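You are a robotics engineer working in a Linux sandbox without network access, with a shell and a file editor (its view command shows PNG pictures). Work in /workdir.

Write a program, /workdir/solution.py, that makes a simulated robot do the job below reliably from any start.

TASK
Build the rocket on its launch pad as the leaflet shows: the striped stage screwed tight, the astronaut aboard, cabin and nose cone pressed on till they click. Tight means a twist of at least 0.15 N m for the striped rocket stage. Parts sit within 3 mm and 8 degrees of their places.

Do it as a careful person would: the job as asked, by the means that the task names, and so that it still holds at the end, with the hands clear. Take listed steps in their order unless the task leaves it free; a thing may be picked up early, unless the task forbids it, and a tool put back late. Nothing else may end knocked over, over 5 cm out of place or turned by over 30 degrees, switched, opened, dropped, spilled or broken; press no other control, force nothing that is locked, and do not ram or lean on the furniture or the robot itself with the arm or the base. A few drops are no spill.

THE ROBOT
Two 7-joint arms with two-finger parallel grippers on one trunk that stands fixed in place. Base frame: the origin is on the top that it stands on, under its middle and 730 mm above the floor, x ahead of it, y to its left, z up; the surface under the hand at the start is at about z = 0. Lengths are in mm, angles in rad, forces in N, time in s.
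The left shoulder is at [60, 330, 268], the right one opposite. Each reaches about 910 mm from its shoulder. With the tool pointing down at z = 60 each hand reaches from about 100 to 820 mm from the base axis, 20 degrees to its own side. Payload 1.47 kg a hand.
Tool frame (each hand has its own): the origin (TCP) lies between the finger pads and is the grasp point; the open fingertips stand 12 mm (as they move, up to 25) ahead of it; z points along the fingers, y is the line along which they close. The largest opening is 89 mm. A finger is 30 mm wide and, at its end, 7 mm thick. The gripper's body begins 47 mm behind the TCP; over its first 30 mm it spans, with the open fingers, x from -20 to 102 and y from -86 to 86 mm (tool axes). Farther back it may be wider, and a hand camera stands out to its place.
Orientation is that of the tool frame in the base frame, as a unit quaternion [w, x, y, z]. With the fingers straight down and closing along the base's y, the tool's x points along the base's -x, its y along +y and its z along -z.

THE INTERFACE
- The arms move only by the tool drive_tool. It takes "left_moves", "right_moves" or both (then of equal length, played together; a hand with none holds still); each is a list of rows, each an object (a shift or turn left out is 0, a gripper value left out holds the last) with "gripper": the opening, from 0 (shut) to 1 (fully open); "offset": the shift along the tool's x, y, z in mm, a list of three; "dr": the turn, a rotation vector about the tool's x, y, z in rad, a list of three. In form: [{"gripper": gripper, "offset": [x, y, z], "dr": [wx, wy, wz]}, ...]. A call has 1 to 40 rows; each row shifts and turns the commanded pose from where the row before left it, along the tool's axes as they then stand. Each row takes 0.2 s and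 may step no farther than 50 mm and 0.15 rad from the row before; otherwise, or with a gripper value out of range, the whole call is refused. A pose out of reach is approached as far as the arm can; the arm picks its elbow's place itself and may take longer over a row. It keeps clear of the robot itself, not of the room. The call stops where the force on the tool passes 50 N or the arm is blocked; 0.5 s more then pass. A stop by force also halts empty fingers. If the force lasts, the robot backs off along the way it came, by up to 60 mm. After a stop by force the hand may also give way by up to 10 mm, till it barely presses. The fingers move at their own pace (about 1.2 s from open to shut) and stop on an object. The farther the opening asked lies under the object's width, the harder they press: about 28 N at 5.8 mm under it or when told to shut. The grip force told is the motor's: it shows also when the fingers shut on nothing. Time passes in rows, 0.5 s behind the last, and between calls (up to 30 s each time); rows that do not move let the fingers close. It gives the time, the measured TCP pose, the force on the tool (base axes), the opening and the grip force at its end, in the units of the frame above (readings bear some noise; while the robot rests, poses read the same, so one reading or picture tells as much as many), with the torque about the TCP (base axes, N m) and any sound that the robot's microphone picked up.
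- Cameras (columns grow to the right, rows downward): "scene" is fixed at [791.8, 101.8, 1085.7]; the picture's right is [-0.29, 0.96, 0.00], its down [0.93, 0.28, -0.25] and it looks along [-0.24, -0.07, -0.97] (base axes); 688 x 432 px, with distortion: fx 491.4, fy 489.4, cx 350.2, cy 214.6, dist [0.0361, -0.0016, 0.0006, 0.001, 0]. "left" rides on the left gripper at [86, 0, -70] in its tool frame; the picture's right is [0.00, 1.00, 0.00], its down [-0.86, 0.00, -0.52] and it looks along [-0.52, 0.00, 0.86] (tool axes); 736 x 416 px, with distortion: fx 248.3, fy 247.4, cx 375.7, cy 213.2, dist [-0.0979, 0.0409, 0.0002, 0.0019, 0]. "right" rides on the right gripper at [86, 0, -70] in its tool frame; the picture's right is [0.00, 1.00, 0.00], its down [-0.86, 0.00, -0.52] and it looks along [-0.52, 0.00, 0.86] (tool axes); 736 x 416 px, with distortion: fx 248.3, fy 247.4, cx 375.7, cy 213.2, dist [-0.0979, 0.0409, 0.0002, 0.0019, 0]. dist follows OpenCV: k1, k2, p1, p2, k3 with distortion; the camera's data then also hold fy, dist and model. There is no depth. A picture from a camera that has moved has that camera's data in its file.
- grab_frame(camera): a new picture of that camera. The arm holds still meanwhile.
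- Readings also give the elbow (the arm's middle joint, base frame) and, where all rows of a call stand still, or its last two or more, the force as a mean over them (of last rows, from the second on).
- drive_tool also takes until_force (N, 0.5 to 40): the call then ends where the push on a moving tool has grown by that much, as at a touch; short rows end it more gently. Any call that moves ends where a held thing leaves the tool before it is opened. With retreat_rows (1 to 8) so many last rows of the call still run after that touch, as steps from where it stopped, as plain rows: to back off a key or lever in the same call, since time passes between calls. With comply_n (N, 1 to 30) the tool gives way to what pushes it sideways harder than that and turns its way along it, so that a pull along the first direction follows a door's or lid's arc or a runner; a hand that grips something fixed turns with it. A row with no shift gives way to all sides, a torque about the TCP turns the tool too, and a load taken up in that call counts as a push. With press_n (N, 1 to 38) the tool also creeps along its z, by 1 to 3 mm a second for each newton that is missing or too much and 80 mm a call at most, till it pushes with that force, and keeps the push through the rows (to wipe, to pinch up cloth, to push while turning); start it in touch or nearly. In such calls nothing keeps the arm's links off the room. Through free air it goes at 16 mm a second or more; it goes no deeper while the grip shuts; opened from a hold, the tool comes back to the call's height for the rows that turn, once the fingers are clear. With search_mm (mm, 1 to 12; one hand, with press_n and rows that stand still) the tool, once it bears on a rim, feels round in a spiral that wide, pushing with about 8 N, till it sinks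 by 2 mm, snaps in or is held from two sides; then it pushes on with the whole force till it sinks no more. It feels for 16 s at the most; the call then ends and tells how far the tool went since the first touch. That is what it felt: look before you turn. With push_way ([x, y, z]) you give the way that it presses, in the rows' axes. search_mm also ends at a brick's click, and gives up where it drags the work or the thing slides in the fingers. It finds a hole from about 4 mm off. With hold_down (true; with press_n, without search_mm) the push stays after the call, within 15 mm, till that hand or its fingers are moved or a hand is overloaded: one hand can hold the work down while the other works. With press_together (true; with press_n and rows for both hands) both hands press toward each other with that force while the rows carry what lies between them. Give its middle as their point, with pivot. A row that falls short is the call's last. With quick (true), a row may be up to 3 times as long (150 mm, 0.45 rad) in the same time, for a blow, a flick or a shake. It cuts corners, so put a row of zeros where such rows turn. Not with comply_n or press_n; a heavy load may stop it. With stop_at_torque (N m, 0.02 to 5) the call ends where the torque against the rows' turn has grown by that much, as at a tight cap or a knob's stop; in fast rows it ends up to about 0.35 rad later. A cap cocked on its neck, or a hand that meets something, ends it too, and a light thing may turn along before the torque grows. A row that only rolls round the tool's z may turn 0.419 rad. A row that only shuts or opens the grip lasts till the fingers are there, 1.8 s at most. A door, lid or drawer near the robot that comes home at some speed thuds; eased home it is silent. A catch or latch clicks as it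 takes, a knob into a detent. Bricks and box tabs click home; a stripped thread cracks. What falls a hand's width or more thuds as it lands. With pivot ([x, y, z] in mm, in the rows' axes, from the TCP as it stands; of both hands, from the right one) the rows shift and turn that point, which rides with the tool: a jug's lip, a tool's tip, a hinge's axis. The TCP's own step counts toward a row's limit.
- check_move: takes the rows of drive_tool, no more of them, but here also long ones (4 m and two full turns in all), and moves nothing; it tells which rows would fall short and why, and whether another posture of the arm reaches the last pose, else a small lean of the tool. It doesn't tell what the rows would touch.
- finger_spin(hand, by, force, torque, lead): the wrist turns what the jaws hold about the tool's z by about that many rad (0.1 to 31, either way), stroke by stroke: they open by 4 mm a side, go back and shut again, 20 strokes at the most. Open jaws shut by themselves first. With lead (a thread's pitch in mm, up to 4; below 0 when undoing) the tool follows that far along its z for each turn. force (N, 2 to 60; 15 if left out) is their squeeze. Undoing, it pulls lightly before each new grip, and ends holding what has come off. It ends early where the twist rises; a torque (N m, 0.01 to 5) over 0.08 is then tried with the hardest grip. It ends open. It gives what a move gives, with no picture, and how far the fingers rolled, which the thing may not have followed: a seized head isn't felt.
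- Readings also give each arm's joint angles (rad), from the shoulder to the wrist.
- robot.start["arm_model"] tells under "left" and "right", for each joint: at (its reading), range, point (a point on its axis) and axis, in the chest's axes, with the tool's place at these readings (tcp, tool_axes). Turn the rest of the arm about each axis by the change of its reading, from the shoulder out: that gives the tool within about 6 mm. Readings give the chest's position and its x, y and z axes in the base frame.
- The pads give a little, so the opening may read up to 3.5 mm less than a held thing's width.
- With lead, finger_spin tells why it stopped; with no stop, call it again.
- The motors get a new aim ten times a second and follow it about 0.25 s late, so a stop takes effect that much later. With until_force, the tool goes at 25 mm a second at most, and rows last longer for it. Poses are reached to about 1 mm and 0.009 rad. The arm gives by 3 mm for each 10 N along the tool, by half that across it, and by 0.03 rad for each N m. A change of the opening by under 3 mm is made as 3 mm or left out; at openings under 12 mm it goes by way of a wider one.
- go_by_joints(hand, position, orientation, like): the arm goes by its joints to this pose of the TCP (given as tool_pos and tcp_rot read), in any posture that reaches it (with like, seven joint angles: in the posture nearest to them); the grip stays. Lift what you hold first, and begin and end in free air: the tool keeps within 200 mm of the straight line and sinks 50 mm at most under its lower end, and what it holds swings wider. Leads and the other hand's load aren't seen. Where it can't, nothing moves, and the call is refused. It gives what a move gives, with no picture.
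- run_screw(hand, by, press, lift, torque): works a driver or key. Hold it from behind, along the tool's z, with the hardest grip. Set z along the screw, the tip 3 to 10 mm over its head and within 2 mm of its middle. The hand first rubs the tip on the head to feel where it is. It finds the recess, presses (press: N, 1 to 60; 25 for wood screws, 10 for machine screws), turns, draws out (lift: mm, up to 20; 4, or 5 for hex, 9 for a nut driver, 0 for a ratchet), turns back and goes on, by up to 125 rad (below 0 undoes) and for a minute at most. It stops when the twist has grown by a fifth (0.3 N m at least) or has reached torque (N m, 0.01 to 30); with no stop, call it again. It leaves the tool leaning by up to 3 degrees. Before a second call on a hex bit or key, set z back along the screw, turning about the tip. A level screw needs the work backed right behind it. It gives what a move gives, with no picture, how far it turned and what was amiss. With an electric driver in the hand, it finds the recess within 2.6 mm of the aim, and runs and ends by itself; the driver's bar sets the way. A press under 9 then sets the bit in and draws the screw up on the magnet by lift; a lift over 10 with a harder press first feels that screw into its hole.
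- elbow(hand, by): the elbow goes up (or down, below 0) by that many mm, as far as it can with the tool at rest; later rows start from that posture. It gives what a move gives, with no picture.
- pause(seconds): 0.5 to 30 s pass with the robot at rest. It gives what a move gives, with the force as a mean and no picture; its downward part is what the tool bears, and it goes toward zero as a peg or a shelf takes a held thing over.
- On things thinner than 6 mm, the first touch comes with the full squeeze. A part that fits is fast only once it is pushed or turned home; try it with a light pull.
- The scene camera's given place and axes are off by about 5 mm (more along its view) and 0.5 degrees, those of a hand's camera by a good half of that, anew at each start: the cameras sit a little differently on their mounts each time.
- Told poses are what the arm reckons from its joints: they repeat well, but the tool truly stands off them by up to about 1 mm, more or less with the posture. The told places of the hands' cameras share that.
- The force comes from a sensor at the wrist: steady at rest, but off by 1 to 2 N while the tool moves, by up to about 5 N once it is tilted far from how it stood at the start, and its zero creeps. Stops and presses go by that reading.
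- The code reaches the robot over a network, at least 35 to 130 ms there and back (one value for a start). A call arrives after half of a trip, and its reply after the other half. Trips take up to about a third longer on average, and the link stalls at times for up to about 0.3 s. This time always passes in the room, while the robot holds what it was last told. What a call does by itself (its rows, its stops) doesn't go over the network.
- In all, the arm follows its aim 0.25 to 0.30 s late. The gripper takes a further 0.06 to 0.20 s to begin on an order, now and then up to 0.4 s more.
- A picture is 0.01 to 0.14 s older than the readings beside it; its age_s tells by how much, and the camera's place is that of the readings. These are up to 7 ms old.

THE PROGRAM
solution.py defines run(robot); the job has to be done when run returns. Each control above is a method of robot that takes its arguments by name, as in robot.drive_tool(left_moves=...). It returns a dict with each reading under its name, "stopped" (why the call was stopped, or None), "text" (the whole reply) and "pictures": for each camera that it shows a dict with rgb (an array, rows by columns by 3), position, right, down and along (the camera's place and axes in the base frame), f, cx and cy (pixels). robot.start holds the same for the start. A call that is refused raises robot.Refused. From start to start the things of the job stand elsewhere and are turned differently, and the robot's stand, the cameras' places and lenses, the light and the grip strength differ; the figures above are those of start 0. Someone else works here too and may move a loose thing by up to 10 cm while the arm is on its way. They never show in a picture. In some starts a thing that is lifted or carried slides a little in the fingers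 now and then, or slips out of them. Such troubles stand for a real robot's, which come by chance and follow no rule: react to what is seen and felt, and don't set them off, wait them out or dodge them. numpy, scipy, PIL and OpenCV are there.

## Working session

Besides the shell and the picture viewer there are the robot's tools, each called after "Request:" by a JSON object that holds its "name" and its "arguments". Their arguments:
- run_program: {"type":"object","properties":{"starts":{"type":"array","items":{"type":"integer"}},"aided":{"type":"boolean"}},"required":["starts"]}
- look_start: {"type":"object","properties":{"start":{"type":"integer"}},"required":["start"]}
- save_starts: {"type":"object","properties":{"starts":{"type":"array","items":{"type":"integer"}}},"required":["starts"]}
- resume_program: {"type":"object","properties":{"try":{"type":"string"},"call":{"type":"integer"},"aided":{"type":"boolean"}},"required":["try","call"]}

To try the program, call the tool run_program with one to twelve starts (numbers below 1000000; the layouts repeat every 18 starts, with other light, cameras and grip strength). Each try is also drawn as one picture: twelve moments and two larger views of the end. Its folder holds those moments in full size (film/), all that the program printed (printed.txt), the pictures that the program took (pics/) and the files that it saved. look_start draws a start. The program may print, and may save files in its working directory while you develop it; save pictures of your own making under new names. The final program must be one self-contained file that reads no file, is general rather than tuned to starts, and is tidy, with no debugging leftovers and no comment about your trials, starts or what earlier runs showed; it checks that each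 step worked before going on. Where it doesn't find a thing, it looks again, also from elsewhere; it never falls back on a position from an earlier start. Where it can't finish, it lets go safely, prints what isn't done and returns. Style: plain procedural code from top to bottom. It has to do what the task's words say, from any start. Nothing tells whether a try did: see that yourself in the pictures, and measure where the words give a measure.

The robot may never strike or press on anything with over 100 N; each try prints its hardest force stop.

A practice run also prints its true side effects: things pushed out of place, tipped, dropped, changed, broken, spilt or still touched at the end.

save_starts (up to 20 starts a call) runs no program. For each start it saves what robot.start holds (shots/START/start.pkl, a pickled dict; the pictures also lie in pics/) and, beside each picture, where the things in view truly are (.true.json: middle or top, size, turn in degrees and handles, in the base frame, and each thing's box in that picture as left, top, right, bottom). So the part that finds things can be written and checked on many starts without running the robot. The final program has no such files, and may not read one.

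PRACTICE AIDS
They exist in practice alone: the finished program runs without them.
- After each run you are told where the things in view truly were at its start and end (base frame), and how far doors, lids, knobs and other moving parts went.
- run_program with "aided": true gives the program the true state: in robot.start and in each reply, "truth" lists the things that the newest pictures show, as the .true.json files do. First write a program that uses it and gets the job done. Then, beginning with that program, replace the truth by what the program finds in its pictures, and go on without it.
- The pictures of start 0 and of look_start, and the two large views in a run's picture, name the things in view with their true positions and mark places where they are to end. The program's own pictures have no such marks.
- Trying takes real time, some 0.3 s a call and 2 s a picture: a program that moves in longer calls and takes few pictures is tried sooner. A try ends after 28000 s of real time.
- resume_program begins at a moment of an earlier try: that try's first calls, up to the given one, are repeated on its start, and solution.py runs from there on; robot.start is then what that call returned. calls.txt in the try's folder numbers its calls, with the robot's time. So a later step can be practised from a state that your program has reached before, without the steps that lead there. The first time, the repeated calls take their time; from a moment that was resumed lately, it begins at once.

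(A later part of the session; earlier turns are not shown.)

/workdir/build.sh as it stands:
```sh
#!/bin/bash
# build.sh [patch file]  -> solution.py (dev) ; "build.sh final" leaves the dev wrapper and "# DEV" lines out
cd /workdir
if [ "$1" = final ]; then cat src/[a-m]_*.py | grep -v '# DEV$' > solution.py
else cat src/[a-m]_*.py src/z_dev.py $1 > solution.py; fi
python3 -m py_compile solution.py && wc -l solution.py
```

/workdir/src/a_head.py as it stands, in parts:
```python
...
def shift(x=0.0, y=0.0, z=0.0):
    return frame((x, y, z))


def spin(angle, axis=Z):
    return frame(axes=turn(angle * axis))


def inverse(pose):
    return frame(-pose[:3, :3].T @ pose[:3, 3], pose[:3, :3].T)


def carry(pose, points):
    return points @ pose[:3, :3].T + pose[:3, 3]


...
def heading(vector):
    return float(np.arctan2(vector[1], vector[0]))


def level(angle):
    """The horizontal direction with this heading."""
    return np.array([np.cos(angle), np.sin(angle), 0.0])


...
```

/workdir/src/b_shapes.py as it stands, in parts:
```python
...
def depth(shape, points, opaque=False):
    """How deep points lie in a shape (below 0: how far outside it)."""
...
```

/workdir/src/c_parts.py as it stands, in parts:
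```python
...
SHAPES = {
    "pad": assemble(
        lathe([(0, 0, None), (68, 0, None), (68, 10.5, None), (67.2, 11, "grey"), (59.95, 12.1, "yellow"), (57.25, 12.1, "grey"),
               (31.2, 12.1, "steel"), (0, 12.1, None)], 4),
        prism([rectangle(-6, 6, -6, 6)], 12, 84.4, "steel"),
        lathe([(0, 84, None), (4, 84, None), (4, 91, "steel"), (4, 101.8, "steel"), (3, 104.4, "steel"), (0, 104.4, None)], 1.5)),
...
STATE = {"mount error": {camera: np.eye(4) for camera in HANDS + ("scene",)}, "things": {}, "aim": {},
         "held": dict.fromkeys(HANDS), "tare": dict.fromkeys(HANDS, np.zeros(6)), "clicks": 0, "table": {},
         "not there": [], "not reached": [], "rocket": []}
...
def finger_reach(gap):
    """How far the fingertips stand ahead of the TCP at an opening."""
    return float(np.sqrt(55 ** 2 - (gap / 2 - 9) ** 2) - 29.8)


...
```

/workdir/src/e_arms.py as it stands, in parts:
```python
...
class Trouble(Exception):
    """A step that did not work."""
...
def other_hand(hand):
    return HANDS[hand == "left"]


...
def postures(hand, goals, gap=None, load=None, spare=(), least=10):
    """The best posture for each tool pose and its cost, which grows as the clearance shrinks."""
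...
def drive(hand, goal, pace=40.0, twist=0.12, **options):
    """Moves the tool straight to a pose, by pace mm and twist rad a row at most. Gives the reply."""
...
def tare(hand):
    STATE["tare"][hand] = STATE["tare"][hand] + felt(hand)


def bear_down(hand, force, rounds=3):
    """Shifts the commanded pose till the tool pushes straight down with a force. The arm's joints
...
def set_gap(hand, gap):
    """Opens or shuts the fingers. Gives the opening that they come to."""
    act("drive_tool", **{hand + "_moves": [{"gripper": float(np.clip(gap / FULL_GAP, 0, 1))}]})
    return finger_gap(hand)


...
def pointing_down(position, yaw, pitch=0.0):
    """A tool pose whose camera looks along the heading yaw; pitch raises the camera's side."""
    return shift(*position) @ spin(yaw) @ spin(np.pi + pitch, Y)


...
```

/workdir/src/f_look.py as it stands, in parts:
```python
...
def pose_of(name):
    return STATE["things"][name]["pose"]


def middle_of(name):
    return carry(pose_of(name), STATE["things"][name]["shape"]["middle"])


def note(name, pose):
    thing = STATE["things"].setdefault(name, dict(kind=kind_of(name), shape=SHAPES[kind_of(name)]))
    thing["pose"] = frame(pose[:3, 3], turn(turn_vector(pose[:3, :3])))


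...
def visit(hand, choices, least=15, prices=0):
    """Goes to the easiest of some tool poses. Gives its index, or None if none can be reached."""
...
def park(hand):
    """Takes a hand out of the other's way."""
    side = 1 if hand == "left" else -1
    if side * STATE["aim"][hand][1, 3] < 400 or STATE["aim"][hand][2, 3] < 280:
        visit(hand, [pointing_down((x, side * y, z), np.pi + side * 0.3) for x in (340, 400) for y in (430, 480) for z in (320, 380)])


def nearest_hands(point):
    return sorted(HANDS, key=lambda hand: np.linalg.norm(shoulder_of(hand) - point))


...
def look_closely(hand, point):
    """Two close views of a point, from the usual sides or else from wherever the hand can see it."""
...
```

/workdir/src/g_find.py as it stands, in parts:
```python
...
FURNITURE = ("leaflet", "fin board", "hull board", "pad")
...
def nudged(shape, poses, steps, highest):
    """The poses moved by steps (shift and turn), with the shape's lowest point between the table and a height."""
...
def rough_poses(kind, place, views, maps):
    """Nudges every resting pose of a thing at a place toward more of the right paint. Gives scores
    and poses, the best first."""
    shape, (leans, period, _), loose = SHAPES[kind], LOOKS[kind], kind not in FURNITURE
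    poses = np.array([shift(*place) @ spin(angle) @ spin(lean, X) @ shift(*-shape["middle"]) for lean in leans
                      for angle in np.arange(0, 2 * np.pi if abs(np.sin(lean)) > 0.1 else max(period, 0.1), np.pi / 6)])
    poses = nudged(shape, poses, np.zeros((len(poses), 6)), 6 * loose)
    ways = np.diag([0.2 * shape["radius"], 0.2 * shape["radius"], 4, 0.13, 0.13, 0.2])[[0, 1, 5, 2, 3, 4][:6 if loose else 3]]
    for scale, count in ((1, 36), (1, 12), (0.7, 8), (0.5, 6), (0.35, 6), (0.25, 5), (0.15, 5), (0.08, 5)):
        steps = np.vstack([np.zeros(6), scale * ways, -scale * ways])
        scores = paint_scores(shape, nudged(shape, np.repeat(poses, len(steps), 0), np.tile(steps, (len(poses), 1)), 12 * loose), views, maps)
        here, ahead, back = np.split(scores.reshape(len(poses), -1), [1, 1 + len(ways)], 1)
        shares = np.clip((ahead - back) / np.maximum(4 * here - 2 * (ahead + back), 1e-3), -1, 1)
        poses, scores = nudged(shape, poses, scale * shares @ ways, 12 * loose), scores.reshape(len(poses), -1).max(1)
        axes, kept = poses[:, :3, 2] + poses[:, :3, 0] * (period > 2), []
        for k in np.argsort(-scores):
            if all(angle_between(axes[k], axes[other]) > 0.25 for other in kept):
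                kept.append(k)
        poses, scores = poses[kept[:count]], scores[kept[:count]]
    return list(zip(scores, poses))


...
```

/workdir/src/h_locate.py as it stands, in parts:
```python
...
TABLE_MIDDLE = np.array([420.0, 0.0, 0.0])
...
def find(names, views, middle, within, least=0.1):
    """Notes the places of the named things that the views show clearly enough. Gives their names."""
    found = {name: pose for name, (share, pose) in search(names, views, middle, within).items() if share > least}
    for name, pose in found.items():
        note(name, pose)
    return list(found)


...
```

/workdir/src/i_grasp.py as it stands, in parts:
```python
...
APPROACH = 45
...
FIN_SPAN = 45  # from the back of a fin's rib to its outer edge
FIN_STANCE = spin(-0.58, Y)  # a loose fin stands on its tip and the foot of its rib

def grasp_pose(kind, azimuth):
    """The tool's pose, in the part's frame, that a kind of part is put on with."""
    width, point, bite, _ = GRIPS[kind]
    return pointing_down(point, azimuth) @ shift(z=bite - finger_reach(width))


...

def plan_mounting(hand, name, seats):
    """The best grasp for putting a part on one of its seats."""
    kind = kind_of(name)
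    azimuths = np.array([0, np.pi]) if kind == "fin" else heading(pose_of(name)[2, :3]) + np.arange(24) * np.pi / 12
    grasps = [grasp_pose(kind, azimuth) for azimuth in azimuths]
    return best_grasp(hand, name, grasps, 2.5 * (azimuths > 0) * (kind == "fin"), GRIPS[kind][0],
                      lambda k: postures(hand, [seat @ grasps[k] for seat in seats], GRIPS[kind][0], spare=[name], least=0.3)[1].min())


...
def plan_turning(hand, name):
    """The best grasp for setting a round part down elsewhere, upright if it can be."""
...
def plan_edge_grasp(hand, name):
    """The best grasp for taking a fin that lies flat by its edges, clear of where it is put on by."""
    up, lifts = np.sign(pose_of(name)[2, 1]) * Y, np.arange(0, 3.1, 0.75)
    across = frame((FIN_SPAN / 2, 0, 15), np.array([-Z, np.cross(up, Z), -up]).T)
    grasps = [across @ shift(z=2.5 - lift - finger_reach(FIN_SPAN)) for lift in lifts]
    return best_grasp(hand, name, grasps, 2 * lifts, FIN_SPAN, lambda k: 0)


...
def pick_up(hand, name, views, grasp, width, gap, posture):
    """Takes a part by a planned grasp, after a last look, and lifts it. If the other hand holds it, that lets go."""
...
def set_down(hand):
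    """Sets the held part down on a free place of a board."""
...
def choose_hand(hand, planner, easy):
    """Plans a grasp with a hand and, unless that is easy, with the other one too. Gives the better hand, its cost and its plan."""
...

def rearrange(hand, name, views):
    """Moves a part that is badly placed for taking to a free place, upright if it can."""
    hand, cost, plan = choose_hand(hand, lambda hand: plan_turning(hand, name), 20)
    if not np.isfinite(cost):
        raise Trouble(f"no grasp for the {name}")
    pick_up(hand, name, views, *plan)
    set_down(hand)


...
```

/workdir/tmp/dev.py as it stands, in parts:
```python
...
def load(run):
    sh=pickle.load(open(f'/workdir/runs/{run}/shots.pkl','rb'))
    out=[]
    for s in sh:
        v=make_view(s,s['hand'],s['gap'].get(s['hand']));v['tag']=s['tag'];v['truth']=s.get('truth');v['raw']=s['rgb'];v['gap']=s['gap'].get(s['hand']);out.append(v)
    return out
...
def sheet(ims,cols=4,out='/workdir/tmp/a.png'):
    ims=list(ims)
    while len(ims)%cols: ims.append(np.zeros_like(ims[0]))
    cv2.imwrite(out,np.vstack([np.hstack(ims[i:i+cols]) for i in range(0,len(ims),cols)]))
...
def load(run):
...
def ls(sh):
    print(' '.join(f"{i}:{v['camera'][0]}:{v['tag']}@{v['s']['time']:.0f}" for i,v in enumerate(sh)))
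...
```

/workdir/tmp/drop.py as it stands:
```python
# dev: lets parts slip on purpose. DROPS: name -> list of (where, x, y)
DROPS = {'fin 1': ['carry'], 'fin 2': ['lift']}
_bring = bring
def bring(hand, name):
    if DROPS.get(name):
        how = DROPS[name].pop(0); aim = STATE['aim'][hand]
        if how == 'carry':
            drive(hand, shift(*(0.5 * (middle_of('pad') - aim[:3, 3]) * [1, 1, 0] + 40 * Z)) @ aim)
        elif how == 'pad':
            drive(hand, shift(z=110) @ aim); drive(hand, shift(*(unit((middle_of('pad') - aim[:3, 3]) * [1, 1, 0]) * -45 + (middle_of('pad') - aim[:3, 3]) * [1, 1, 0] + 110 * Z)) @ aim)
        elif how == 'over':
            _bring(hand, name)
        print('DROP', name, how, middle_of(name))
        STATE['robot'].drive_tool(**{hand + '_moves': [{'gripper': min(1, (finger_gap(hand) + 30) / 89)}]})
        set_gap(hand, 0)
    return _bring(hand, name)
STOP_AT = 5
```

```bash
cd /workdir && cat src/j_build.py
```

```text
# ------------------------------------------------------------------------------------ building

# For each kind of part: the part that guides it, its seat in that part's frame, and how far over the
# seat it enters, is held from all sides, and is in.
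SEATS = {
    "nozzle": ("pad", shift(z=12), 92, 62, 27),
    "tail": ("pad", shift(z=36), 68, 42, 2.5),
    "fin": ("tail", shift(13.45, 0, -17), 39, 33, 2.5),
    "ring": ("pad", shift(z=80), 24, 0, 2.5),
    "stage": ("pad", shift(z=90), 14, 0, 8.5),
    "cabin": ("stage", shift(z=50), 7, 0, 3.5),
    "astronaut": ("cabin", shift(z=12), 28, 0, 3.3),
    "nose": ("cabin", shift(z=32.7), 26, 0, 3.8),
}
NOZZLE_DROP = 25
OFFSETS = np.array(list(itertools.product(np.arange(-3, 3.1, 0.2), repeat=2)))
TIGHT = 0.21
THREAD_PITCH = 1.25
WRIST_SWING = 2.6


def seats_of(name):
    """The poses in which a part would be in its place."""
    base, seat, *_ = SEATS[kind_of(name)]
    seats = [pose_of(base) @ spin(angle) @ seat for angle in turns_of("tail" if name in FINS else name)]
    return [seat for seat in seats if name not in FINS
            or all(np.linalg.norm((seat - pose_of(other))[:3, 3]) > 8 for other in FINS if other in STATE["rocket"])]


def nearest_seat(name):
    return min(seats_of(name), key=lambda seat: np.linalg.norm((seat - pose_of(name))[:3]))


def height_over(seat, name, view):
    """How high a view shows a part over its seat; infinite if it does not show it there at all."""
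    shape, others = SHAPES[kind_of(name)], solids([name], seat[:3, 3], 150)
    poses = [seat, scan(shape, seat, [view], np.array([shift(z=height) for height in np.arange(0, 16, 0.5)]), others)]
    poses = [fit(shape, pose, [view], (2.5, 1.5), (0.5, 0.5, 1.5, 0.01, 0.01, 0.02), others=others) for pose in poses]
    shares = [edges.sum() / (len(edges) + 10) for pose in poses for edges in [edge_support(shape, pose, [view], others)]]
    print('   over seat', np.array(shares), np.array([(pose - seat)[2, 3] for pose in poses]))  # DEV
    return ((poses[1] if shares[1] > shares[0] + 0.02 else poses[0]) - seat)[2, 3] if max(shares) > 0.2 else np.inf


def sight_on_rocket(name, hand):
    """Looks where the rocket is and how high over its seat a part stands. Gives that height."""
    view = snap(hand)
    if not track_rocket([view], but=name):
        return np.inf
    height = height_over(nearest_seat(name), name, view)
    note(name, shift(z=min(height, 20)) @ nearest_seat(name))
    return height


def take_as_seated(name):
    """Counts a part to the rocket if it was seen in its place. Tells whether it was."""
    pose, seat = pose_of(name), nearest_seat(name)
    miss = (pose - seat)[:3, 3]
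    show('seat check', pose, seat)  # DEV
    seated = np.linalg.norm(miss[:2]) < 2.5 and -2.5 < miss[2] < {"stage": 8.5, "cabin": 3.5, "nose": 3.8}.get(name, 2.2) and angle_between(pose[:3, 2], Z) < 0.12
    if seated:
        note(name, shift(z=miss[2] * (name == "stage")) @ seat)
        STATE["rocket"].append(name)
    return seated


def bring(hand, name):
    """Carries the held part over its seat and measures both there. Gives the tool's pose at the seat."""
    thing = STATE["things"][name]
    base, _, entry, *_ = SEATS[thing["kind"]]
    for _ in range(4):
        k = visit(hand, [shift(z=entry + 14) @ seat @ inverse(thing["in hand"]) for seat in seats_of(name)], 3)
        if k is None:
            raise Trouble(f"the {hand} hand can't bring the {name} to the rocket")
        view, before = look_in_hand(hand), pose_of("pad")
        if not track_rocket([view]):
            find_rocket()
            continue
        show('pad moved', pose_of("pad"), before); b4 = pose_of(base)  # DEV
        guide = fit(SHAPES[base], pose_of(base), [view], (2.5, 1.5), (1, 1, 0.1, 0.001, 0.001, 0.01), others=solids([base], middle_of(base), 150))
        show('guide ' + base, guide, b4)  # DEV
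        goal = guide @ inverse(pose_of(base)) @ seats_of(name)[k] @ inverse(thing["in hand"])
        if np.linalg.norm((shift(z=entry + 14) @ goal - STATE["aim"][hand])[:3, 3]) < 6:
            return goal
    raise Trouble(f"the {name} did not come to rest over its place")


def likeliest_offset(misses, doubt):
    """Where to try next, beside the goal: near it, but away from the offsets that missed."""
    chance = (1 + (OFFSETS ** 2).sum(1) / doubt ** 2) ** -2
    for miss in misses:
        chance *= 1 - 0.85 * np.exp(-((OFFSETS - miss) ** 2).sum(1) / 0.3)
    return OFFSETS[chance.argmax()]


def lower(hand, height, pace, force):
    """Moves the tool down to a height, or till it touches with a force. Tells whether it touched."""
    return bool(drive(hand, shift(z=height - STATE["aim"][hand][2, 3]) @ STATE["aim"][hand], pace, until_force=force)["stopped"])


def insert(hand, name, goal, doubt):
    """Lowers the held part to its seat. Where it lands on a rim, it lifts it and tries beside that
    point. Tells whether the part is in."""
    _, _, entry, guided, inside = SEATS[kind_of(name)]
    end = goal[2, 3] + (NOZZLE_DROP if name == "nozzle" else -2)
    drive(hand, shift(z=entry + 5) @ goal, 6)
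    tare(hand)
    lowest, misses, force = np.inf, [], 4
    while len(misses) < 5 * doubt:
        if not lower(hand, max(end, STATE["aim"][hand][2, 3] - 8), 1.3, force):
            lower(hand, end, 2.2, 4)
        *aside, left = (told_pose(hand) - goal)[:3, 3]
        print('   left', round(left, 1), np.array(aside), felt(hand))  # DEV
        if left < inside:
            return True
        if left < lowest - 1.5:
            lowest, misses, force = left, [], 8
        elif left < guided:
            break
        else:
            misses.append(aside)
            twist = (0, 0.04, -0.04, 0, 0.08, -0.08)[len(misses) % 6] * (name == "tail")
            drive(hand, shift(*likeliest_offset(misses, doubt), left + 3) @ goal @ spin(twist), 6)
            force = 4
    drive(hand, shift(z=goal[2, 3] + entry + 14 - STATE["aim"][hand][2, 3]) @ STATE["aim"][hand], 3)
    return False


def fetch(name, attempt):
    """Takes a part in the grasp that it is put on with, after standing it up where that is needed.
    Gives the hand, or None if the part is in its place already."""
    seats = [shift(z=NOZZLE_DROP * (name == "nozzle")) @ seat for seat in seats_of(name)]
    for _ in range(5):
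        (hand, views), cost = locate(name, attempt), np.inf
        if take_as_seated(name):
            return None
        if pose_of(name)[2, 2] > 0.4:
            hand, cost, plan = choose_hand(hand, lambda hand: plan_mounting(hand, name, seats), 7)
        if name in FINS and np.isinf(cost):
            hand, views = hold_out(hand, name, views)
            cost, *plan = plan_mounting(hand, name, seats)
            if np.isinf(cost):
                raise Trouble(f"the {hand} hand can't take over the {name}")
        if name in FINS or cost < 25 or np.isfinite(cost) and cost < plan_turning(hand, name)[0] + 12:
            pick_up(hand, name, views, *plan)
            park(other_hand(hand))
            return hand
        rearrange(nearest_hands(middle_of(name))[0], name, views)
    raise Trouble(f"the {name} did not come to stand")


def put_on(name, attempt):
    """Fetches a part and puts it on the rocket."""
    hand = fetch(name, attempt)
    if hand is None:
        return
    STATE["clicks"] = 0
    if not any(insert(hand, name, bring(hand, name), doubt) for doubt in (1.0, 1.3, 1.8, 3.0)):
        raise Trouble(f"the {name} does not go in")
    if felt(hand)[2] > 1.5:
        bear_down(hand, 0, 1)
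    back_off(hand)
    if sight_on_rocket(name, hand) > 10 or not take_as_seated(name):
        raise Trouble(f"the {name} is not seen in its place")


def come_over(name, attempt, tool, gap):
    """Takes a hand to where it will grip or press a part of the rocket, given as the tool's pose
    on that part. Gives the hand and that pose, as a last look has it."""
    hand = nearest_hands(middle_of(name))[attempt % 3 == 2]
    park(other_hand(hand))
    for _ in range(3):
        tools = [spin(angle) @ tool for angle in turns_of(name)]
        k = visit(hand, [shift(z=APPROACH) @ pose_of(name) @ choice for choice in tools], 5)
        if k is None:
            break
        if track_rocket([snap(hand)]):
            set_gap(hand, gap)
            return hand, pose_of(name) @ tools[k]
        find_rocket()
    raise Trouble(f"the {hand} hand can't get at the {name}")


def wrist_roll(hand):
    """How far the wrist has rolled about the tool's z."""
    model = STATE["arms"][hand]
    return joint_angles(hand)[6] * np.sign(np.dot(model["axis"][6], model["tool_axes"][2]))


def screw_on(hand, angle, **options):
    """Turns the tool to the right, following the thread. Tells whether it was stopped."""
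    return bool(drive(hand, STATE["aim"][hand] @ spin(angle) @ shift(z=THREAD_PITCH * angle / (2 * np.pi)), twist=0.1, **options)["stopped"])


def run_down(hand):
    """Turns the gripped stage till it resists or the wrist's swing is used up. Tells whether it resists."""
    for angle in [(WRIST_SWING - wrist_roll(hand)) / 4] * 4:
        bear_down(hand, 14, 2)
        stopped = angle > 0 and screw_on(hand, angle, stop_at_torque=0.09)
        print('   roll', round(wrist_roll(hand), 2), stopped, felt(hand), told_pose(hand)[:3, 3])  # DEV
        if stopped:
            return True
    return False


def tighten(hand):
    """Turns the gripped stage in small steps while it resists. Gives the torque that it came to."""
    bear_down(hand, 20)
    torques = [0.0] * 4
    while len(torques) < 30 and wrist_roll(hand) < WRIST_SWING + 0.3:
        screw_on(hand, 0.025)
        torques.append(felt(hand)[5])
        print('   tighten', round(wrist_roll(hand), 2), felt(hand), told_pose(hand)[:3, 3])  # DEV
        if np.median(torques[-5:]) >= TIGHT or len(torques) > 12 and np.median(torques[-7:]) < 0.06:
            break
    return np.median(torques[-5:])


def screw_tight(name, attempt):
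    """Turns the stage down the stud, stroke by stroke, till it resists with the torque TIGHT."""
    hand, goal = come_over(name, attempt, grasp_pose(name, 0), 64)
    drive(hand, goal, 10, until_force=6)
    twist = 0.0
    for _ in range(8):
        for _ in range(2):
            drive(hand, STATE["aim"][hand] @ spin(max(-WRIST_SWING - wrist_roll(hand), -3)), twist=0.4)
        if sight_on_rocket(name, hand) > 10:
            raise Trouble("the stage is not seen on its stud")
        STATE["aim"][hand] = tool = told_pose(hand)
        show('stage from tool', pose_of(name), STATE["aim"][hand])  # DEV
        drive(hand, frame((pose_of(name) @ grasp_pose(name, 0))[:3, 3], swing(tool[:3, 2], -Z) @ tool[:3, :3]), 3)
        tare(hand)
        if abs(set_gap(hand, 0) - GRIPS[name][0]) > 3:
            raise Trouble("the fingers missed the stage")
        if twist > 0.1 or run_down(hand):
            twist = tighten(hand)
        bear_down(hand, 0, 1)
        set_gap(hand, 64)
        if twist >= TIGHT:
            break
    drive(hand, shift(z=APPROACH) @ STATE["aim"][hand], 15)
    if sight_on_rocket(name, hand) > 2.5 or twist < TIGHT:
        raise Trouble("the stage is not tight on its seat")
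    note(name, nearest_seat(name))


def press_home(name, attempt):
    """Presses on the cabin's floor or the nose's tip with shut fingertips till it clicks."""
    if STATE["clicks"]:
        return
    top, aside = {"cabin": (16.7, 0), "nose": (69.4, 3.5)}[name]
    hand, goal = come_over(name, attempt, pointing_down(top * Z, 0) @ shift(0, aside, -finger_reach(0)), 0)
    drive(hand, shift(z=28 if name == "cabin" else 10) @ goal, 10)
    tare(hand)
    drive(hand, shift(z=-5) @ goal, 2.2, until_force=4)
    if abs((told_pose(hand) - goal)[2, 3] - 1) > 3.5:
        raise Trouble(f"the fingers did not land on the {name}")
    for force in (9, 15, 21, 27, 33, 38, 42):
        if not STATE["clicks"]:
            bear_down(hand, force, 2)
            print('   press', force, (told_pose(hand) - goal)[:3, 3], felt(hand))  # DEV
    bear_down(hand, 0, 1)
    drive(hand, shift(z=APPROACH) @ STATE["aim"][hand], 10)
    if not STATE["clicks"]:
        raise Trouble(f"the {name} did not click")


def make_room(name, attempt):
    """Moves loose parts that lie on or against the launch pad to a board."""
    for part in itertools.chain(*LOOK_ALIKES):
        if part in STATE["things"] and np.linalg.norm((middle_of(part) - middle_of(name))[:2]) < 62 + SHAPES[part]["radius"]:
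            hand, views = locate(part, attempt)
            rearrange(hand, part, views)
```

```bash
cd /workdir && cat runs/026_start30/log.txt | cut -c1-220 | tail -80; cat tmp/dev.py
```

```text
resumed /workdir/ckpt/234.8_400_392.pkl 0.8000000000000114
   search fin 1 2 130 0.47 at [586.3 252.1  43.9] tilt 2 | truth off [0.3 0.1 0.9] tilt 2 dyaw -0.2
   seat check [325.29 131.49  -4.1 ] deg [-0.91  1.62 64.01]
   planned left 2.7687587743878566
   last look, share 0.49 [ 0.23  0.11 -0.36] deg [-0.09 -0.23 -0.04]
   gripped fin 1 3.9 25.6
   truth in hand fin 1 [ 0.  -0.5  0.4] dtilt 0.3
   in hand evidence [41. 49. 30. 36. 34. 36. 30. 33. 30. 30. 20. 19. 18. 49. 27. 38.]
   pixels 0.0
   in hand [-0.02 -0.07 -0.02] deg [-0.05  0.01 -0.03]
DROP fin 1 carry [489.53  84.95 118.27]
put_on fin 1: the fin 1 slipped out of the left hand
TRUTH moved nose cone [485. 108.  20.] [492. 139.  19.] at 269.1 step fin 1
   search fin 1 3 260 0.52 at [539.2  62.5   3.6] tilt 86 | truth off [ 0.2 -0.5  0.6] tilt 90 dyaw 0.3
   search fin 1 2 130 0.60 at [539.   63.    4.5] tilt 90 | truth off [-0.   0.   1.5] tilt 90 dyaw 0.0
   seat check [168.87  -6.17 -13.1 ] deg [-90.15  -4.62   8.43]
   planned left 2.450856706314031
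   last look, share 0.60 [0.1  0.14 0.12] deg [ 0.2   0.02 -0.29]
   gripped fin 1 45.3 27.4
   truth in hand fin 1 [-0.5  0.2  1.1] dtilt 0.1
   in hand evidence [ 55.  55.  25.  35.  26.  19.  51.  19. -11.  23. -10. -31.  23.  27.  47.   1.]
   pixels 0.0
   in hand [-0.02 -0.12 -0.06] deg [-0.03 -0.04  0.11]
   . 295.0 go_by_joints left  [530.3, 41.5, 149.8] F [-0.8, -1.0, -0.7] gap 6.9 heard: thud | stopped (left hand): the held thing left the tool; the commanded pose is now the measured one
put_on fin 1: the fin 1 slipped out of the left hand
   search fin 1 3 260 0.56 at [533.5 105.1   2.2] tilt 100 | truth off [-0.5  0.1 -0.8] tilt 90 dyaw -0.4
   search fin 1 2 130 0.57 at [532.2 105.    2.2] tilt 90 | truth off [-1.8 -0.  -0.8] tilt 90 dyaw -0.5
   seat check [199.72 101.74 -14.45] deg [ 89.08 -15.44 -27.48]
   planned right inf
   planned left inf
put_on fin 1: no grasp for the fin 1
   search fin 1 2 130 0.57 at [534.  104.9   4.6] tilt 90 | truth off [-0.  -0.1  1.6] tilt 90 dyaw 0.2
   seat check [200.48 100.68 -13.27] deg [ 88.65 -18.83 -22.79]
   planned left inf
   planned right inf
put_on fin 1: no grasp for the fin 1
   search fin 1 2 130 0.58 at [533.8 104.9   4.5] tilt 90 | truth off [-0.2 -0.1  1.5] tilt 90 dyaw 0.2
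   seat check [200.37 100.72 -13.21] deg [ 88.79 -18.57 -23.05]
   planned left inf
   planned right inf
put_on fin 1: no grasp for the fin 1
Not done: put_on fin 1, put_on fin 2, put_on fin 3, put_on fin 4, put_on ring, put_on stage, screw_tight stage, put_on cabin, press_home cabin, put_on astronaut, put_on nose, press_home nose
real 123 cpu 21 pictures 20 sim 346.8
import pickle,time,sys
import glob
for f in sorted(glob.glob('/workdir/src/[a-m]_*.py')): exec(compile(open(f).read(),f,'exec'))
np.set_printoptions(precision=2,suppress=True,linewidth=170)
def load(run):
    sh=pickle.load(open(f'/workdir/runs/{run}/shots.pkl','rb'))
    out=[]
    for s in sh:
        v=make_view(s,s['hand'],s['gap'].get(s['hand']));v['tag']=s['tag'];v['truth']=s.get('truth');v['raw']=s['rgb'];v['gap']=s['gap'].get(s['hand']);out.append(v)
    return out
def truth(v,name):
    return [t for t in v['truth'] if name in t['name']]
def draw(v,things,size=330,half=None,others=(),at=None,label=''):
    shape,pose=things[0]
    c=project(v,carry(pose,shape['middle']) if at is None else np.array(at,float))
    if half is None: half=np.abs(project(v,carry(pose,shape['corners']))-c).max()*1.25
    k=size/(2*half)
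    M=np.array([[k,0,size/2-k*c[0]],[0,k,size/2-k*c[1]]])
    im=cv2.warpAffine(np.ascontiguousarray(v['raw'][...,::-1]),M,(size,size),flags=cv2.INTER_CUBIC)
    for shape,pose in things:
        P,T=seen_outline(v,shape,pose,others)
        if len(P)==0: continue
        g,d,cl=match_edges(v,P,T,2)
        for p,dd,cc in zip(project(v,P)@M[:,:2].T+M[:,2],d,cl):
            cv2.circle(im,(int(p[0]*16),int(p[1]*16)),14,(0,255,0) if abs(dd)<.8 and cc>.3 else (255,0,255),-1,cv2.LINE_AA,4)
    cv2.putText(im,label,(2,12),0,.42,(0,255,255),1)
    return im
def sheet(ims,cols=4,out='/workdir/tmp/a.png'):
    ims=list(ims)
    while len(ims)%cols: ims.append(np.zeros_like(ims[0]))
    cv2.imwrite(out,np.vstack([np.hstack(ims[i:i+cols]) for i in range(0,len(ims),cols)]))
def dimfit(build,par,groups,fixed=(),cams=False,reaches=(5,4,3,2,2,1.5,1.5),slack=(20,20,20,.5,.5,.5),others=(),psl=2.,vsl=.3):
    """groups: list of [pose, views]; par dict"""
    names=[k for k in par if k not in fixed];p0=dict(par)
    for reach in reaches:
        shape=build(**par);pert=[build(**dict(par,**{k:par[k]+.03})) for k in names]
        nv=sum(len(g[1]) for g in groups)
        n=len(names)+6*len(groups)+12+3*nv;Js=[];rs=[];iv=0;rr=[]
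        for gi,(pose,views) in enumerate(groups):
            mid=carry(pose,shape['middle'])
            for v in views:
                P,T=seen_outline(v,shape,pose,others);iv+=1
                if len(P)<5: continue
                g,d,cl=match_edges(v,P,T,reach);w=cl/(1+(d/(.4*reach))**2)/.6;rr.append(d[cl>.3])
                J=np.zeros((len(P),n));eye=carry(inverse(pose),camera_pose(v)[:3,3]);L=carry(inverse(pose),P)
                for k,sp in enumerate(pert):
                    Q,TQ=outline(sp,eye);D=((L[:,None]-Q[None])**2).sum(-1);j=D.argmin(1)
                    dd=Q[j]-L;dd-=TQ[j]*(dd*TQ[j]).sum(1,keepdims=True);dd[np.linalg.norm(dd,axis=1)>.1]=0
                    J[:,k]=((dd@pose[:3,:3].T)*g).sum(1)/.03
                o=len(names)+6*gi;J[:,o:o+6]=np.c_[g,np.cross(P-mid,g)]
                Cp=camera_pose(v);o=len(names)+6*len(groups)+6*(v['camera']=='right')
                J[:,o:o+6]=-np.c_[g@Cp[:3,:3],np.cross(P-Cp[:3,3],g)@Cp[:3,:3]]
                o=n-3*nv+3*(iv-1);J[:,o:o+3]=g
                Js.append(J*w[:,None]);rs.append(d*w)
        sl=np.r_[[psl]*len(names),list(slack)*len(groups),([5,5,5,.01,.01,.01] if cams else [1e-6]*6)*2,[vsl]*(3*nv)]
        Js.append(np.diag(1/sl));rs.append(np.zeros(n))
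        x=np.linalg.lstsq(np.vstack(Js),np.concatenate(rs),rcond=None)[0]
        for k,nm in enumerate(names): par[nm]+=x[k]
        for gi,g in enumerate(groups):
            o=len(names)+6*gi;g[0]=moved(g[0],x[o:o+6],carry(g[0],shape['middle']))
        for i,h in enumerate(HANDS):
            o=len(names)+6*len(groups)+6*i;STATE['mount error'][h]=STATE['mount error'][h]@frame(x[o:o+3],turn(x[o+3:o+6]))
    print({k:round(float(v),2) for k,v in par.items()},'mad px',round(float(np.median(np.abs(np.concatenate(rr)))),3),'view shifts rms',x[n-3*nv:].reshape(-1,3).std(0))
    for pose,_ in groups: print('  pose',pose[:3,3],'axis',pose[:3,2].round(3),'yaw',round(np.degrees(heading(pose[:3,0])),1))
    if cams:
        for h in HANDS: print(h,STATE['mount error'][h][:3,3],turn_vector(STATE['mount error'][h][:3,:3])*1000)
    return build(**par)
def plane(v,o,u,w,ur,vr,ppm=5,st=10):
    a=np.arange(ur[0],ur[1],1/ppm);b=np.arange(vr[1],vr[0],-1/ppm)
    m=project(v,np.array(o,float)+a[None,:,None]*np.array(u)+b[:,None,None]*np.array(w)).astype(np.float32)
    im=cv2.remap(np.ascontiguousarray(v['raw'][...,::-1]),m[...,0],m[...,1],cv2.INTER_CUBIC)
    for a in range(int(np.ceil(ur[0]/st))*st,ur[1],st):
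        x=int((a-ur[0])*ppm);cv2.putText(im,str(a),(x+1,10),0,.35,(0,255,255),1);im[::8,x]=(0,255,255)
    for b in range(int(np.ceil(vr[0]/st))*st,vr[1],st):
        y=min(int((vr[1]-b)*ppm),len(im)-1);cv2.putText(im,str(b),(1,y-1),0,.35,(0,255,255),1);im[y,::8]=(0,255,255)
    return im
def sideview(v,o,ax=Z,z0=-10):
    d=np.array(o)-camera_pose(v)[:3,3];u=unit(np.cross(d,ax))
    return plane(v,o,u,ax,(-38,38),(z0,z0+76))
def topview(v,o,yaw=0):
    return plane(v,o,level(np.radians(yaw)),level(np.radians(yaw+90)),(-38,38),(-38,38))

def load(run):
    sh=pickle.load(open(glob.glob(f'/workdir/runs/{run}*/shots.pkl')[0],'rb'))
    out=[]
    for s in sh:
        if 'arms' in s:
            STATE.update(arms=s['arms'],chest=s['chest'],now={**{h+'_joint angles':s['joints'][h] for h in HANDS},**{h+'_finger_gap':s['gap'][h] for h in HANDS},**{h+'_tool_pos':s['aim'][h][:3,3] for h in HANDS}})
        v=make_view(s,s['hand']);v.update(tag=s['tag'],truth=s.get('truth'),raw=s['rgb'],gap=s['gap'].get(s['hand']),s=s);out.append(v)
    if 'cal' in sh[-1]: STATE['mount error']=sh[-1]['cal']
    return out
def ls(sh):
    print(' '.join(f"{i}:{v['camera'][0]}:{v['tag']}@{v['s']['time']:.0f}" for i,v in enumerate(sh)))
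def crop(v,at,half=70,size=420,label=''):
    c=project(v,np.array(at,float));k=size/(2*half)
    im=cv2.warpAffine(np.ascontiguousarray(v['raw'][...,::-1]),np.array([[k,0,size/2-k*c[0]],[0,k,size/2-k*c[1]]]),(size,size),flags=cv2.INTER_CUBIC)
    cv2.putText(im,label,(2,12),0,.42,(0,255,255),1);return im
def rel(sh,i,j,h):
    v=dict(sh[j]);T=v['tool'] if v['camera']==h else v['s']['aim'][h]
    D=sh[i]['tool']@inverse(T);v['told']=D@v['told'];v['blockers']=[(a,D@b,c) for a,b,c in v['blockers']];return v

def restore(v):
    """STATE as it was when the picture was taken"""
    s=v['s'];STATE['things'].clear()
    for n,p in s['things'].items(): note(n,p.copy())
    for n,p in s.get('inhand',{}).items():
        if n in STATE['things']: STATE['things'][n]['in hand']=p.copy()
    STATE['rocket']=list(s.get('rocket',[]));STATE['held']=dict(s['held']);STATE['mount error']=dict(s['cal']);STATE['table']=dict(s.get('table',{}))
WORDS=dict(pad='launch pad', nozzle='nozzle', tail='tail', ring='locking', fin='rocket fin', astronaut='astro', stage='stage', cabin='cabin', nose='nose', leaflet='leaflet')
def tru(v,name,m=None):
    T=[t for t in v['truth'] or [] if WORDS.get(kind_of(name),name) in t['name']]
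    if m is None: m=middle_of(name)
    return min(T,key=lambda t:np.linalg.norm(m-t['centre'])) if T else None
def pose_state(v):
    restore(v);s=v['s'];STATE['aim']=dict(s['aim']);STATE.update(arms=s['arms'],chest=s['chest'])
    STATE['now']={**{k+'_joint angles':s['joints'][k] for k in HANDS},**{k+'_finger_gap':s['gap'][k] for k in HANDS},**{k+'_tool_pos':s['aim'][k][:3,3] for k in HANDS}}
```

```bash
cd /workdir && cat runs/026_start30/calls.txt | cut -c1-200 | sed -n 135,215p; cat > tmp/t60.py <<'E'
exec(open('/workdir/tmp/dev.py').read())
sh=load(sys.argv[1]);ls(sh)
ims=[cv2.resize(np.ascontiguousarray(sh[int(i)]['raw'][...,::-1]),(736,416)) for i in sys.argv[2:]]
if ims: sheet(ims,2)
E
python3 tmp/t60.py 026_start30 9 10 11 14
```

```text
135 233.3 s drive_tool
136 233.4 s grab_frame
137 234.8 s pause
138 235.6 s drive_tool
139 236.8 s drive_tool
140 237.7 s drive_tool
141 240.3 s go_by_joints
142 242.0 s go_by_joints
143 242.1 s grab_frame
144 244.7 s go_by_joints
145 244.7 s grab_frame
146 247.7 s drive_tool
147 249.1 s go_by_joints
148 250.0 s drive_tool
149 250.0 s grab_frame
150 251.0 s drive_tool
151 253.2 s drive_tool
152 254.6 s drive_tool
153 255.8 s drive_tool
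154 255.9 s grab_frame
155 257.8 s drive_tool
156 259.2 s drive_tool
157 260.6 s drive_tool
158 261.9 s drive_tool
159 263.1 s drive_tool
160 264.9 s drive_tool
161 266.5 s drive_tool
162 269.1 s go_by_joints
163 269.1 s grab_frame
164 271.6 s go_by_joints
165 271.7 s grab_frame
166 271.8 s grab_frame
167 276.6 s go_by_joints
168 276.7 s grab_frame
169 279.4 s go_by_joints
170 279.5 s grab_frame
171 283.4 s drive_tool
172 284.7 s go_by_joints
173 284.7 s grab_frame
174 285.8 s drive_tool
175 288.1 s drive_tool
176 290.1 s drive_tool
177 291.3 s drive_tool
178 291.3 s grab_frame
179 293.6 s drive_tool
180 295.0 s go_by_joints
181 296.2 s drive_tool
182 297.4 s drive_tool
183 299.1 s drive_tool
184 299.9 s drive_tool
185 301.6 s go_by_joints
186 301.6 s grab_frame
187 304.2 s go_by_joints
188 304.3 s grab_frame
189 304.4 s grab_frame
190 309.4 s go_by_joints
191 311.6 s go_by_joints
192 311.7 s grab_frame
193 315.1 s go_by_joints
194 315.2 s grab_frame
195 319.8 s go_by_joints
196 321.8 s drive_tool
197 322.6 s drive_tool
198 324.6 s go_by_joints
199 324.6 s grab_frame
200 327.4 s go_by_joints
201 327.4 s grab_frame
202 331.5 s go_by_joints
203 332.8 s drive_tool
204 333.6 s drive_tool
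205 335.5 s go_by_joints
206 335.6 s grab_frame
207 338.3 s go_by_joints
208 338.3 s grab_frame
209 342.7 s go_by_joints
210 344.1 s go_by_joints
211 346.8 s go_by_joints
0:l:locate:fin 1@242 1:l:locate:fin 1@245 2:l:pick_up:fin 1@250 3:l:look_in_hand:fin 1@256 4:l:locate:fin 1@269 5:l:locate:fin 1@272 6:s:locate:fin 1@272 7:l:locate:fin 1@277 8:l:locate:fin 1@279 9:l:pick_up:fin 1@285 10:l:look_in_hand:fin 1@291 11:l:locate:fin 1@302 12:l:locate:fin 1@304 13:s:locate:fin 1@304 14:r:locate:fin 1@312 15:r:locate:fin 1@315 16:l:locate:fin 1@325 17:l:locate:fin 1@327 18:l:locate:fin 1@336 19:l:locate:fin 1@338
```

View /workdir/tmp/a.png

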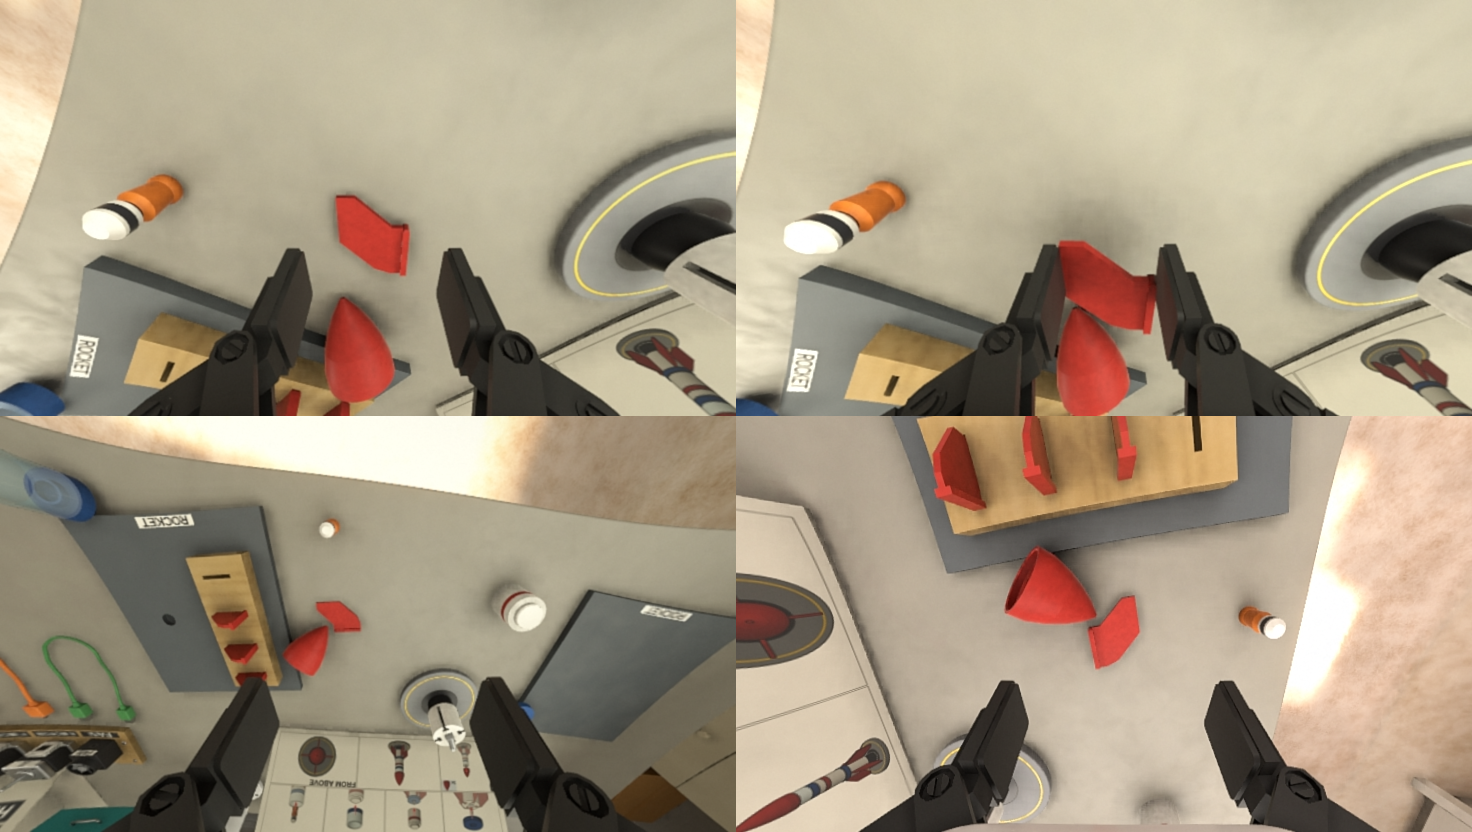

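```bash
cd /workdir && cat tmp/ed.py && cat > tmp/e1.py <<'E'
exec(open('/workdir/tmp/ed.py').read())
E
python3 - <<'E'
import re
p='/workdir/src/i_grasp.py';s=open(p).read()
def sub(a,b):
    global s
    assert s.count(a)==1,(a,s.count(a));s=s.replace(a,b)
sub('''FIN_STANCE =''','''HAND_OVER = 13  # how much higher a fin is taken from the other hand
FIN_STANCE =''')
sub('''def plan_mounting(hand, name, seats):
    """The best grasp for putting a part on one of its seats."""''','''def plan_mounting(hand, name, seats, lift=0):
    """The best grasp for putting a part on one of its seats."""''')
sub('''grasps = [grasp_pose(kind, azimuth) for azimuth in azimuths]''','''grasps = [shift(z=lift) @ grasp_pose(kind, azimuth) for azimuth in azimuths]''')
sub('''"""The best grasp for taking a fin that lies flat by its edges, clear of where it is put on by."""''','''"""The best grasp for taking a fin that lies flat by its rib and its outer edge."""''')
sub("(FIN_SPAN / 2, 0, 15)","(FIN_SPAN / 2, 0, 25)")
i=s.index('def rearrange(')
s=s[:i]+'''def drag_clear(name):
    """Slides a part that can't be taken toward more room, with shut fingertips on top of it."""
    thing = STATE["things"][name]
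    spots, steps = carry(thing["pose"], thing["shape"]["spots"]), np.array([level(angle) for angle in np.arange(12) * np.pi / 6])
    paths = spots + 2 * Z + np.array([15, 30, 45, 60])[:, None, None, None] * steps[:, None]
    room = np.min([-depth(other["shape"], carry(inverse(other["pose"]), paths + 14 * Z * (key in FURNITURE[1:]) * (spots[:, 2:].min() > 8)))
                   for key, other in STATE["things"].items() if key != name], 0).min(2)
    worth = np.minimum(room, 30).sum(0) - np.linalg.norm(middle_of(name) + 60 * steps - TABLE_MIDDLE, axis=1) / 10
    close = spots[np.linalg.norm((spots - spots.mean(0))[:, :2], axis=1) < 14]
    top = np.r_[spots.mean(0)[:2], close[:, 2].max() if len(close) else spots[:, 2].max()]
    tools = np.array([pointing_down(top, yaw, pitch) @ shift(z=-finger_reach(0)) for pitch in (0, 0.4, -0.4) for yaw in np.arange(12) * np.pi / 6])
    for step, hand in itertools.product(steps[np.argsort(-worth)[:4]], nearest_hands(top)):
        park(other_hand(hand))
        set_gap(hand, 0)
        costs = sum(postures(hand, shift(*distance * step + 6 * Z) @ tools, spare=[name], least=0.3)[1] for distance in (0, 30, 60))
        k = visit(hand, shift(z=APPROACH) @ tools, 2, costs + 5 * (1 + tools[:, 2, 2]))
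        if k is not None:
            tare(hand)
            if drive(hand, shift(z=-12) @ tools[k], 4, until_force=3)["stopped"]:
                bear_down(hand, 5, 2)
                drive(hand, shift(*60 * step) @ STATE["aim"][hand], 5, until_force=15)
            drive(hand, shift(z=APPROACH) @ STATE["aim"][hand], 12)
            note(name, shift(*50 * step) @ thing["pose"])
            return
    raise Trouble(f"no way to get at the {name}")


def rearrange(hand, name, views):
    """Moves a part that is badly placed for taking to a free place, upright if it can."""
    hand, cost, plan = choose_hand(hand, lambda hand: plan_turning(hand, name), 20)
    if np.isfinite(cost):
        pick_up(hand, name, views, *plan)
        set_down(hand)
    else:
        drag_clear(name)


def hold_out(giver, name):
    """Holds a fin upright for the other hand. Gives that hand and its views of the fin."""
    taker, side, grasp = other_hand(giver), (1 if giver == "left" else -1), inverse(STATE["things"][name]["in hand"])
    poses = np.array([shift(x, side * y, 190) @ spin(-side * angle - heading(grasp[:3, 2])) for x in (440, 520) for y in (-120, 0, 120) for angle in (0.8, 1.2, 1.6)])
    prices = np.min([postures(taker, poses @ grasp_pose("fin", azimuth))[1] for azimuth in (0, np.pi)], 0)
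    if visit(giver, poses @ grasp, prices=prices) is None:
        raise Trouble(f"the {giver} hand can't hold out the {name}")
    views = look_closely(taker, middle_of(name))
    if not views or not find([name], views, middle_of(name), 30):
        raise Trouble(f"the {name} is not seen in the {giver} hand")
    return taker, views
'''
open(p,'w').write(s)
p='/workdir/src/j_build.py';s=open(p).read()
sub('''            hand, views = hold_out(hand, name, views)
            cost, *plan = plan_mounting(hand, name, seats)
''','''            hand, cost, plan = choose_hand(hand, lambda hand: plan_edge_grasp(hand, name), 20)
            if np.isinf(cost):
                drag_clear(name)
                continue
            pick_up(hand, name, views, *plan)
            hand, views = hold_out(hand, name)
            cost, *plan = plan_mounting(hand, name, seats, HAND_OVER)
''')
open(p,'w').write(s)
p='/workdir/src/g_find.py';s=open(p).read()
sub('''    poses = nudged(shape, poses, np.zeros((len(poses), 6)), 6 * loose)
''','''    by_rack = "fin board" in STATE["things"] and depth(SHAPES["fin board"], carry(inverse(pose_of("fin board")), place * [1, 1, 0] + [[0, 0, 33]]))[0] > -15
    highest = loose * (34 if by_rack else 12)
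    poses = nudged(shape, poses, np.zeros((len(poses), 6)), highest / 2)
''')
sub("np.tile(steps, (len(poses), 1)), 12 * loose), views","np.tile(steps, (len(poses), 1)), highest), views")
sub("scale * shares @ ways, 12 * loose)","scale * shares @ ways, highest)")
open(p,'w').write(s)
E
bash build.sh tmp/drop.py
```

```text
def sub(path, old, new):
    path='/workdir/src/'+path if '/' not in path else path
    s=open(path).read(); assert s.count(old)==1,(path,old,s.count(old)); open(path,'w').write(s.replace(old,new))
def between_marks(path, a, b, new):
    path='/workdir/src/'+path
    s=open(path).read(); i=s.index(a); j=s.index(b,i) if b else len(s); open(path,'w').write(s[:i]+new+s[j:])
2080 solution.py
```

Request:
{"name": "resume_program", "arguments": {"try": "025_start30", "call": 137, "aided": true}}

```text
start 30: the program ran to its end; ended at 507 s after 171 calls; force stops 0; side effects: none; picture: runs/027_start30/film.png
truly, at the start (base frame, mm): launch pad middle [450.0, -32.0, 52.0], turned 125.0 degrees; rocket nozzle middle [512.0, -485.0, 20.0], turned 153.0 degrees; slotted tail section middle [639.0, -353.0, 27.0], turned 143.0 degrees; locking ring middle [384.0, -224.0, 17.0], turned 138.0 degrees; rocket fin middle [586.0, 252.0, 43.0], turned 100.0 degrees; rocket fin middle [537.0, 244.0, 43.0], turned 100.0 degrees; rocket fin middle [488.0, 236.0, 43.0], turned 100.0 degrees; rocket fin middle [438.0, 227.0, 43.0], turned 100.0 degrees; astronaut figure middle [655.0, 121.0, 23.0], turned -166.0 degrees; striped rocket stage middle [588.0, -131.0, 29.0], turned -175.0 degrees; rocket cabin middle [656.0, 425.0, 26.0], turned -60.0 degrees; nose cone middle [485.0, 108.0, 20.0], turned -35.0 degrees; fin board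 middle [512.0, 302.0, 17.0], turned 100.0 degrees; hull board middle [471.0, -350.0, 6.0], turned 85.0 degrees; toy rocket leaflet middle [198.0, -2.0, 133.0], turned 93.0 degrees; green lead plug middle [281.0, 502.0, 7.0], turned 90.0 degrees
truly, at the end (base frame, mm): launch pad middle [393.0, -76.0, 52.0], turned 126.0 degrees; rocket nozzle middle [393.0, -76.0, 24.0], turned -77.0 degrees; slotted tail section middle [393.0, -76.0, 58.0], turned -144.0 degrees; locking ring middle [384.0, -224.0, 17.0], turned 138.0 degrees; rocket fin middle [364.0, -96.0, 49.0], turned -144.0 degrees; rocket fin middle [415.0, -105.0, 49.0], turned -54.0 degrees; rocket fin middle [488.0, 236.0, 43.0], turned 100.0 degrees; rocket fin middle [438.0, 227.0, 43.0], turned 100.0 degrees; astronaut figure middle [655.0, 121.0, 23.0], turned -166.0 degrees; striped rocket stage middle [588.0, -131.0, 29.0], turned -175.0 degrees; rocket cabin middle [655.0, 425.0, 26.0], turned -59.0 degrees; nose cone middle [492.0, 139.0, 19.0], turned 52.0 degrees; toy rocket leaflet middle [198.0, -2.0, 133.0], turned 93.0 degrees; hull board middle [471.0, -350.0, 6.0], turned 85.0 degrees; green test lead middle [381.0, 540.0, 3.0]; green lead plug middle [281.0, 502.0, 7.0], turned 90.0 degrees
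resumed /workdir/ckpt/234.8_400_392.pkl 0.8000000000000114
DROP fin 1 carry [489.51  84.48 118.92]
put_on fin 1: the fin 1 slipped out of the left hand
TRUTH moved nose cone [485. 108.  20.] [492. 139.  19.] at 268.4 step fin 1
put_on fin 1: the right hand can't take over the fin 1
the fin 1 slipped out of the left hand
DROP fin 2 lift [536.51 243.13  78.92]
put_on fin 2: the fin 2 slipped out of the left hand
dev stop
Not done: put_on fin 3, put_on fin 4, put_on ring, put_on stage, screw_tight stage, put_on cabin, press_home cabin, put_on astronaut, put_on nose, press_home nose
real 317 cpu 33 pictures 44 sim 506.8
```

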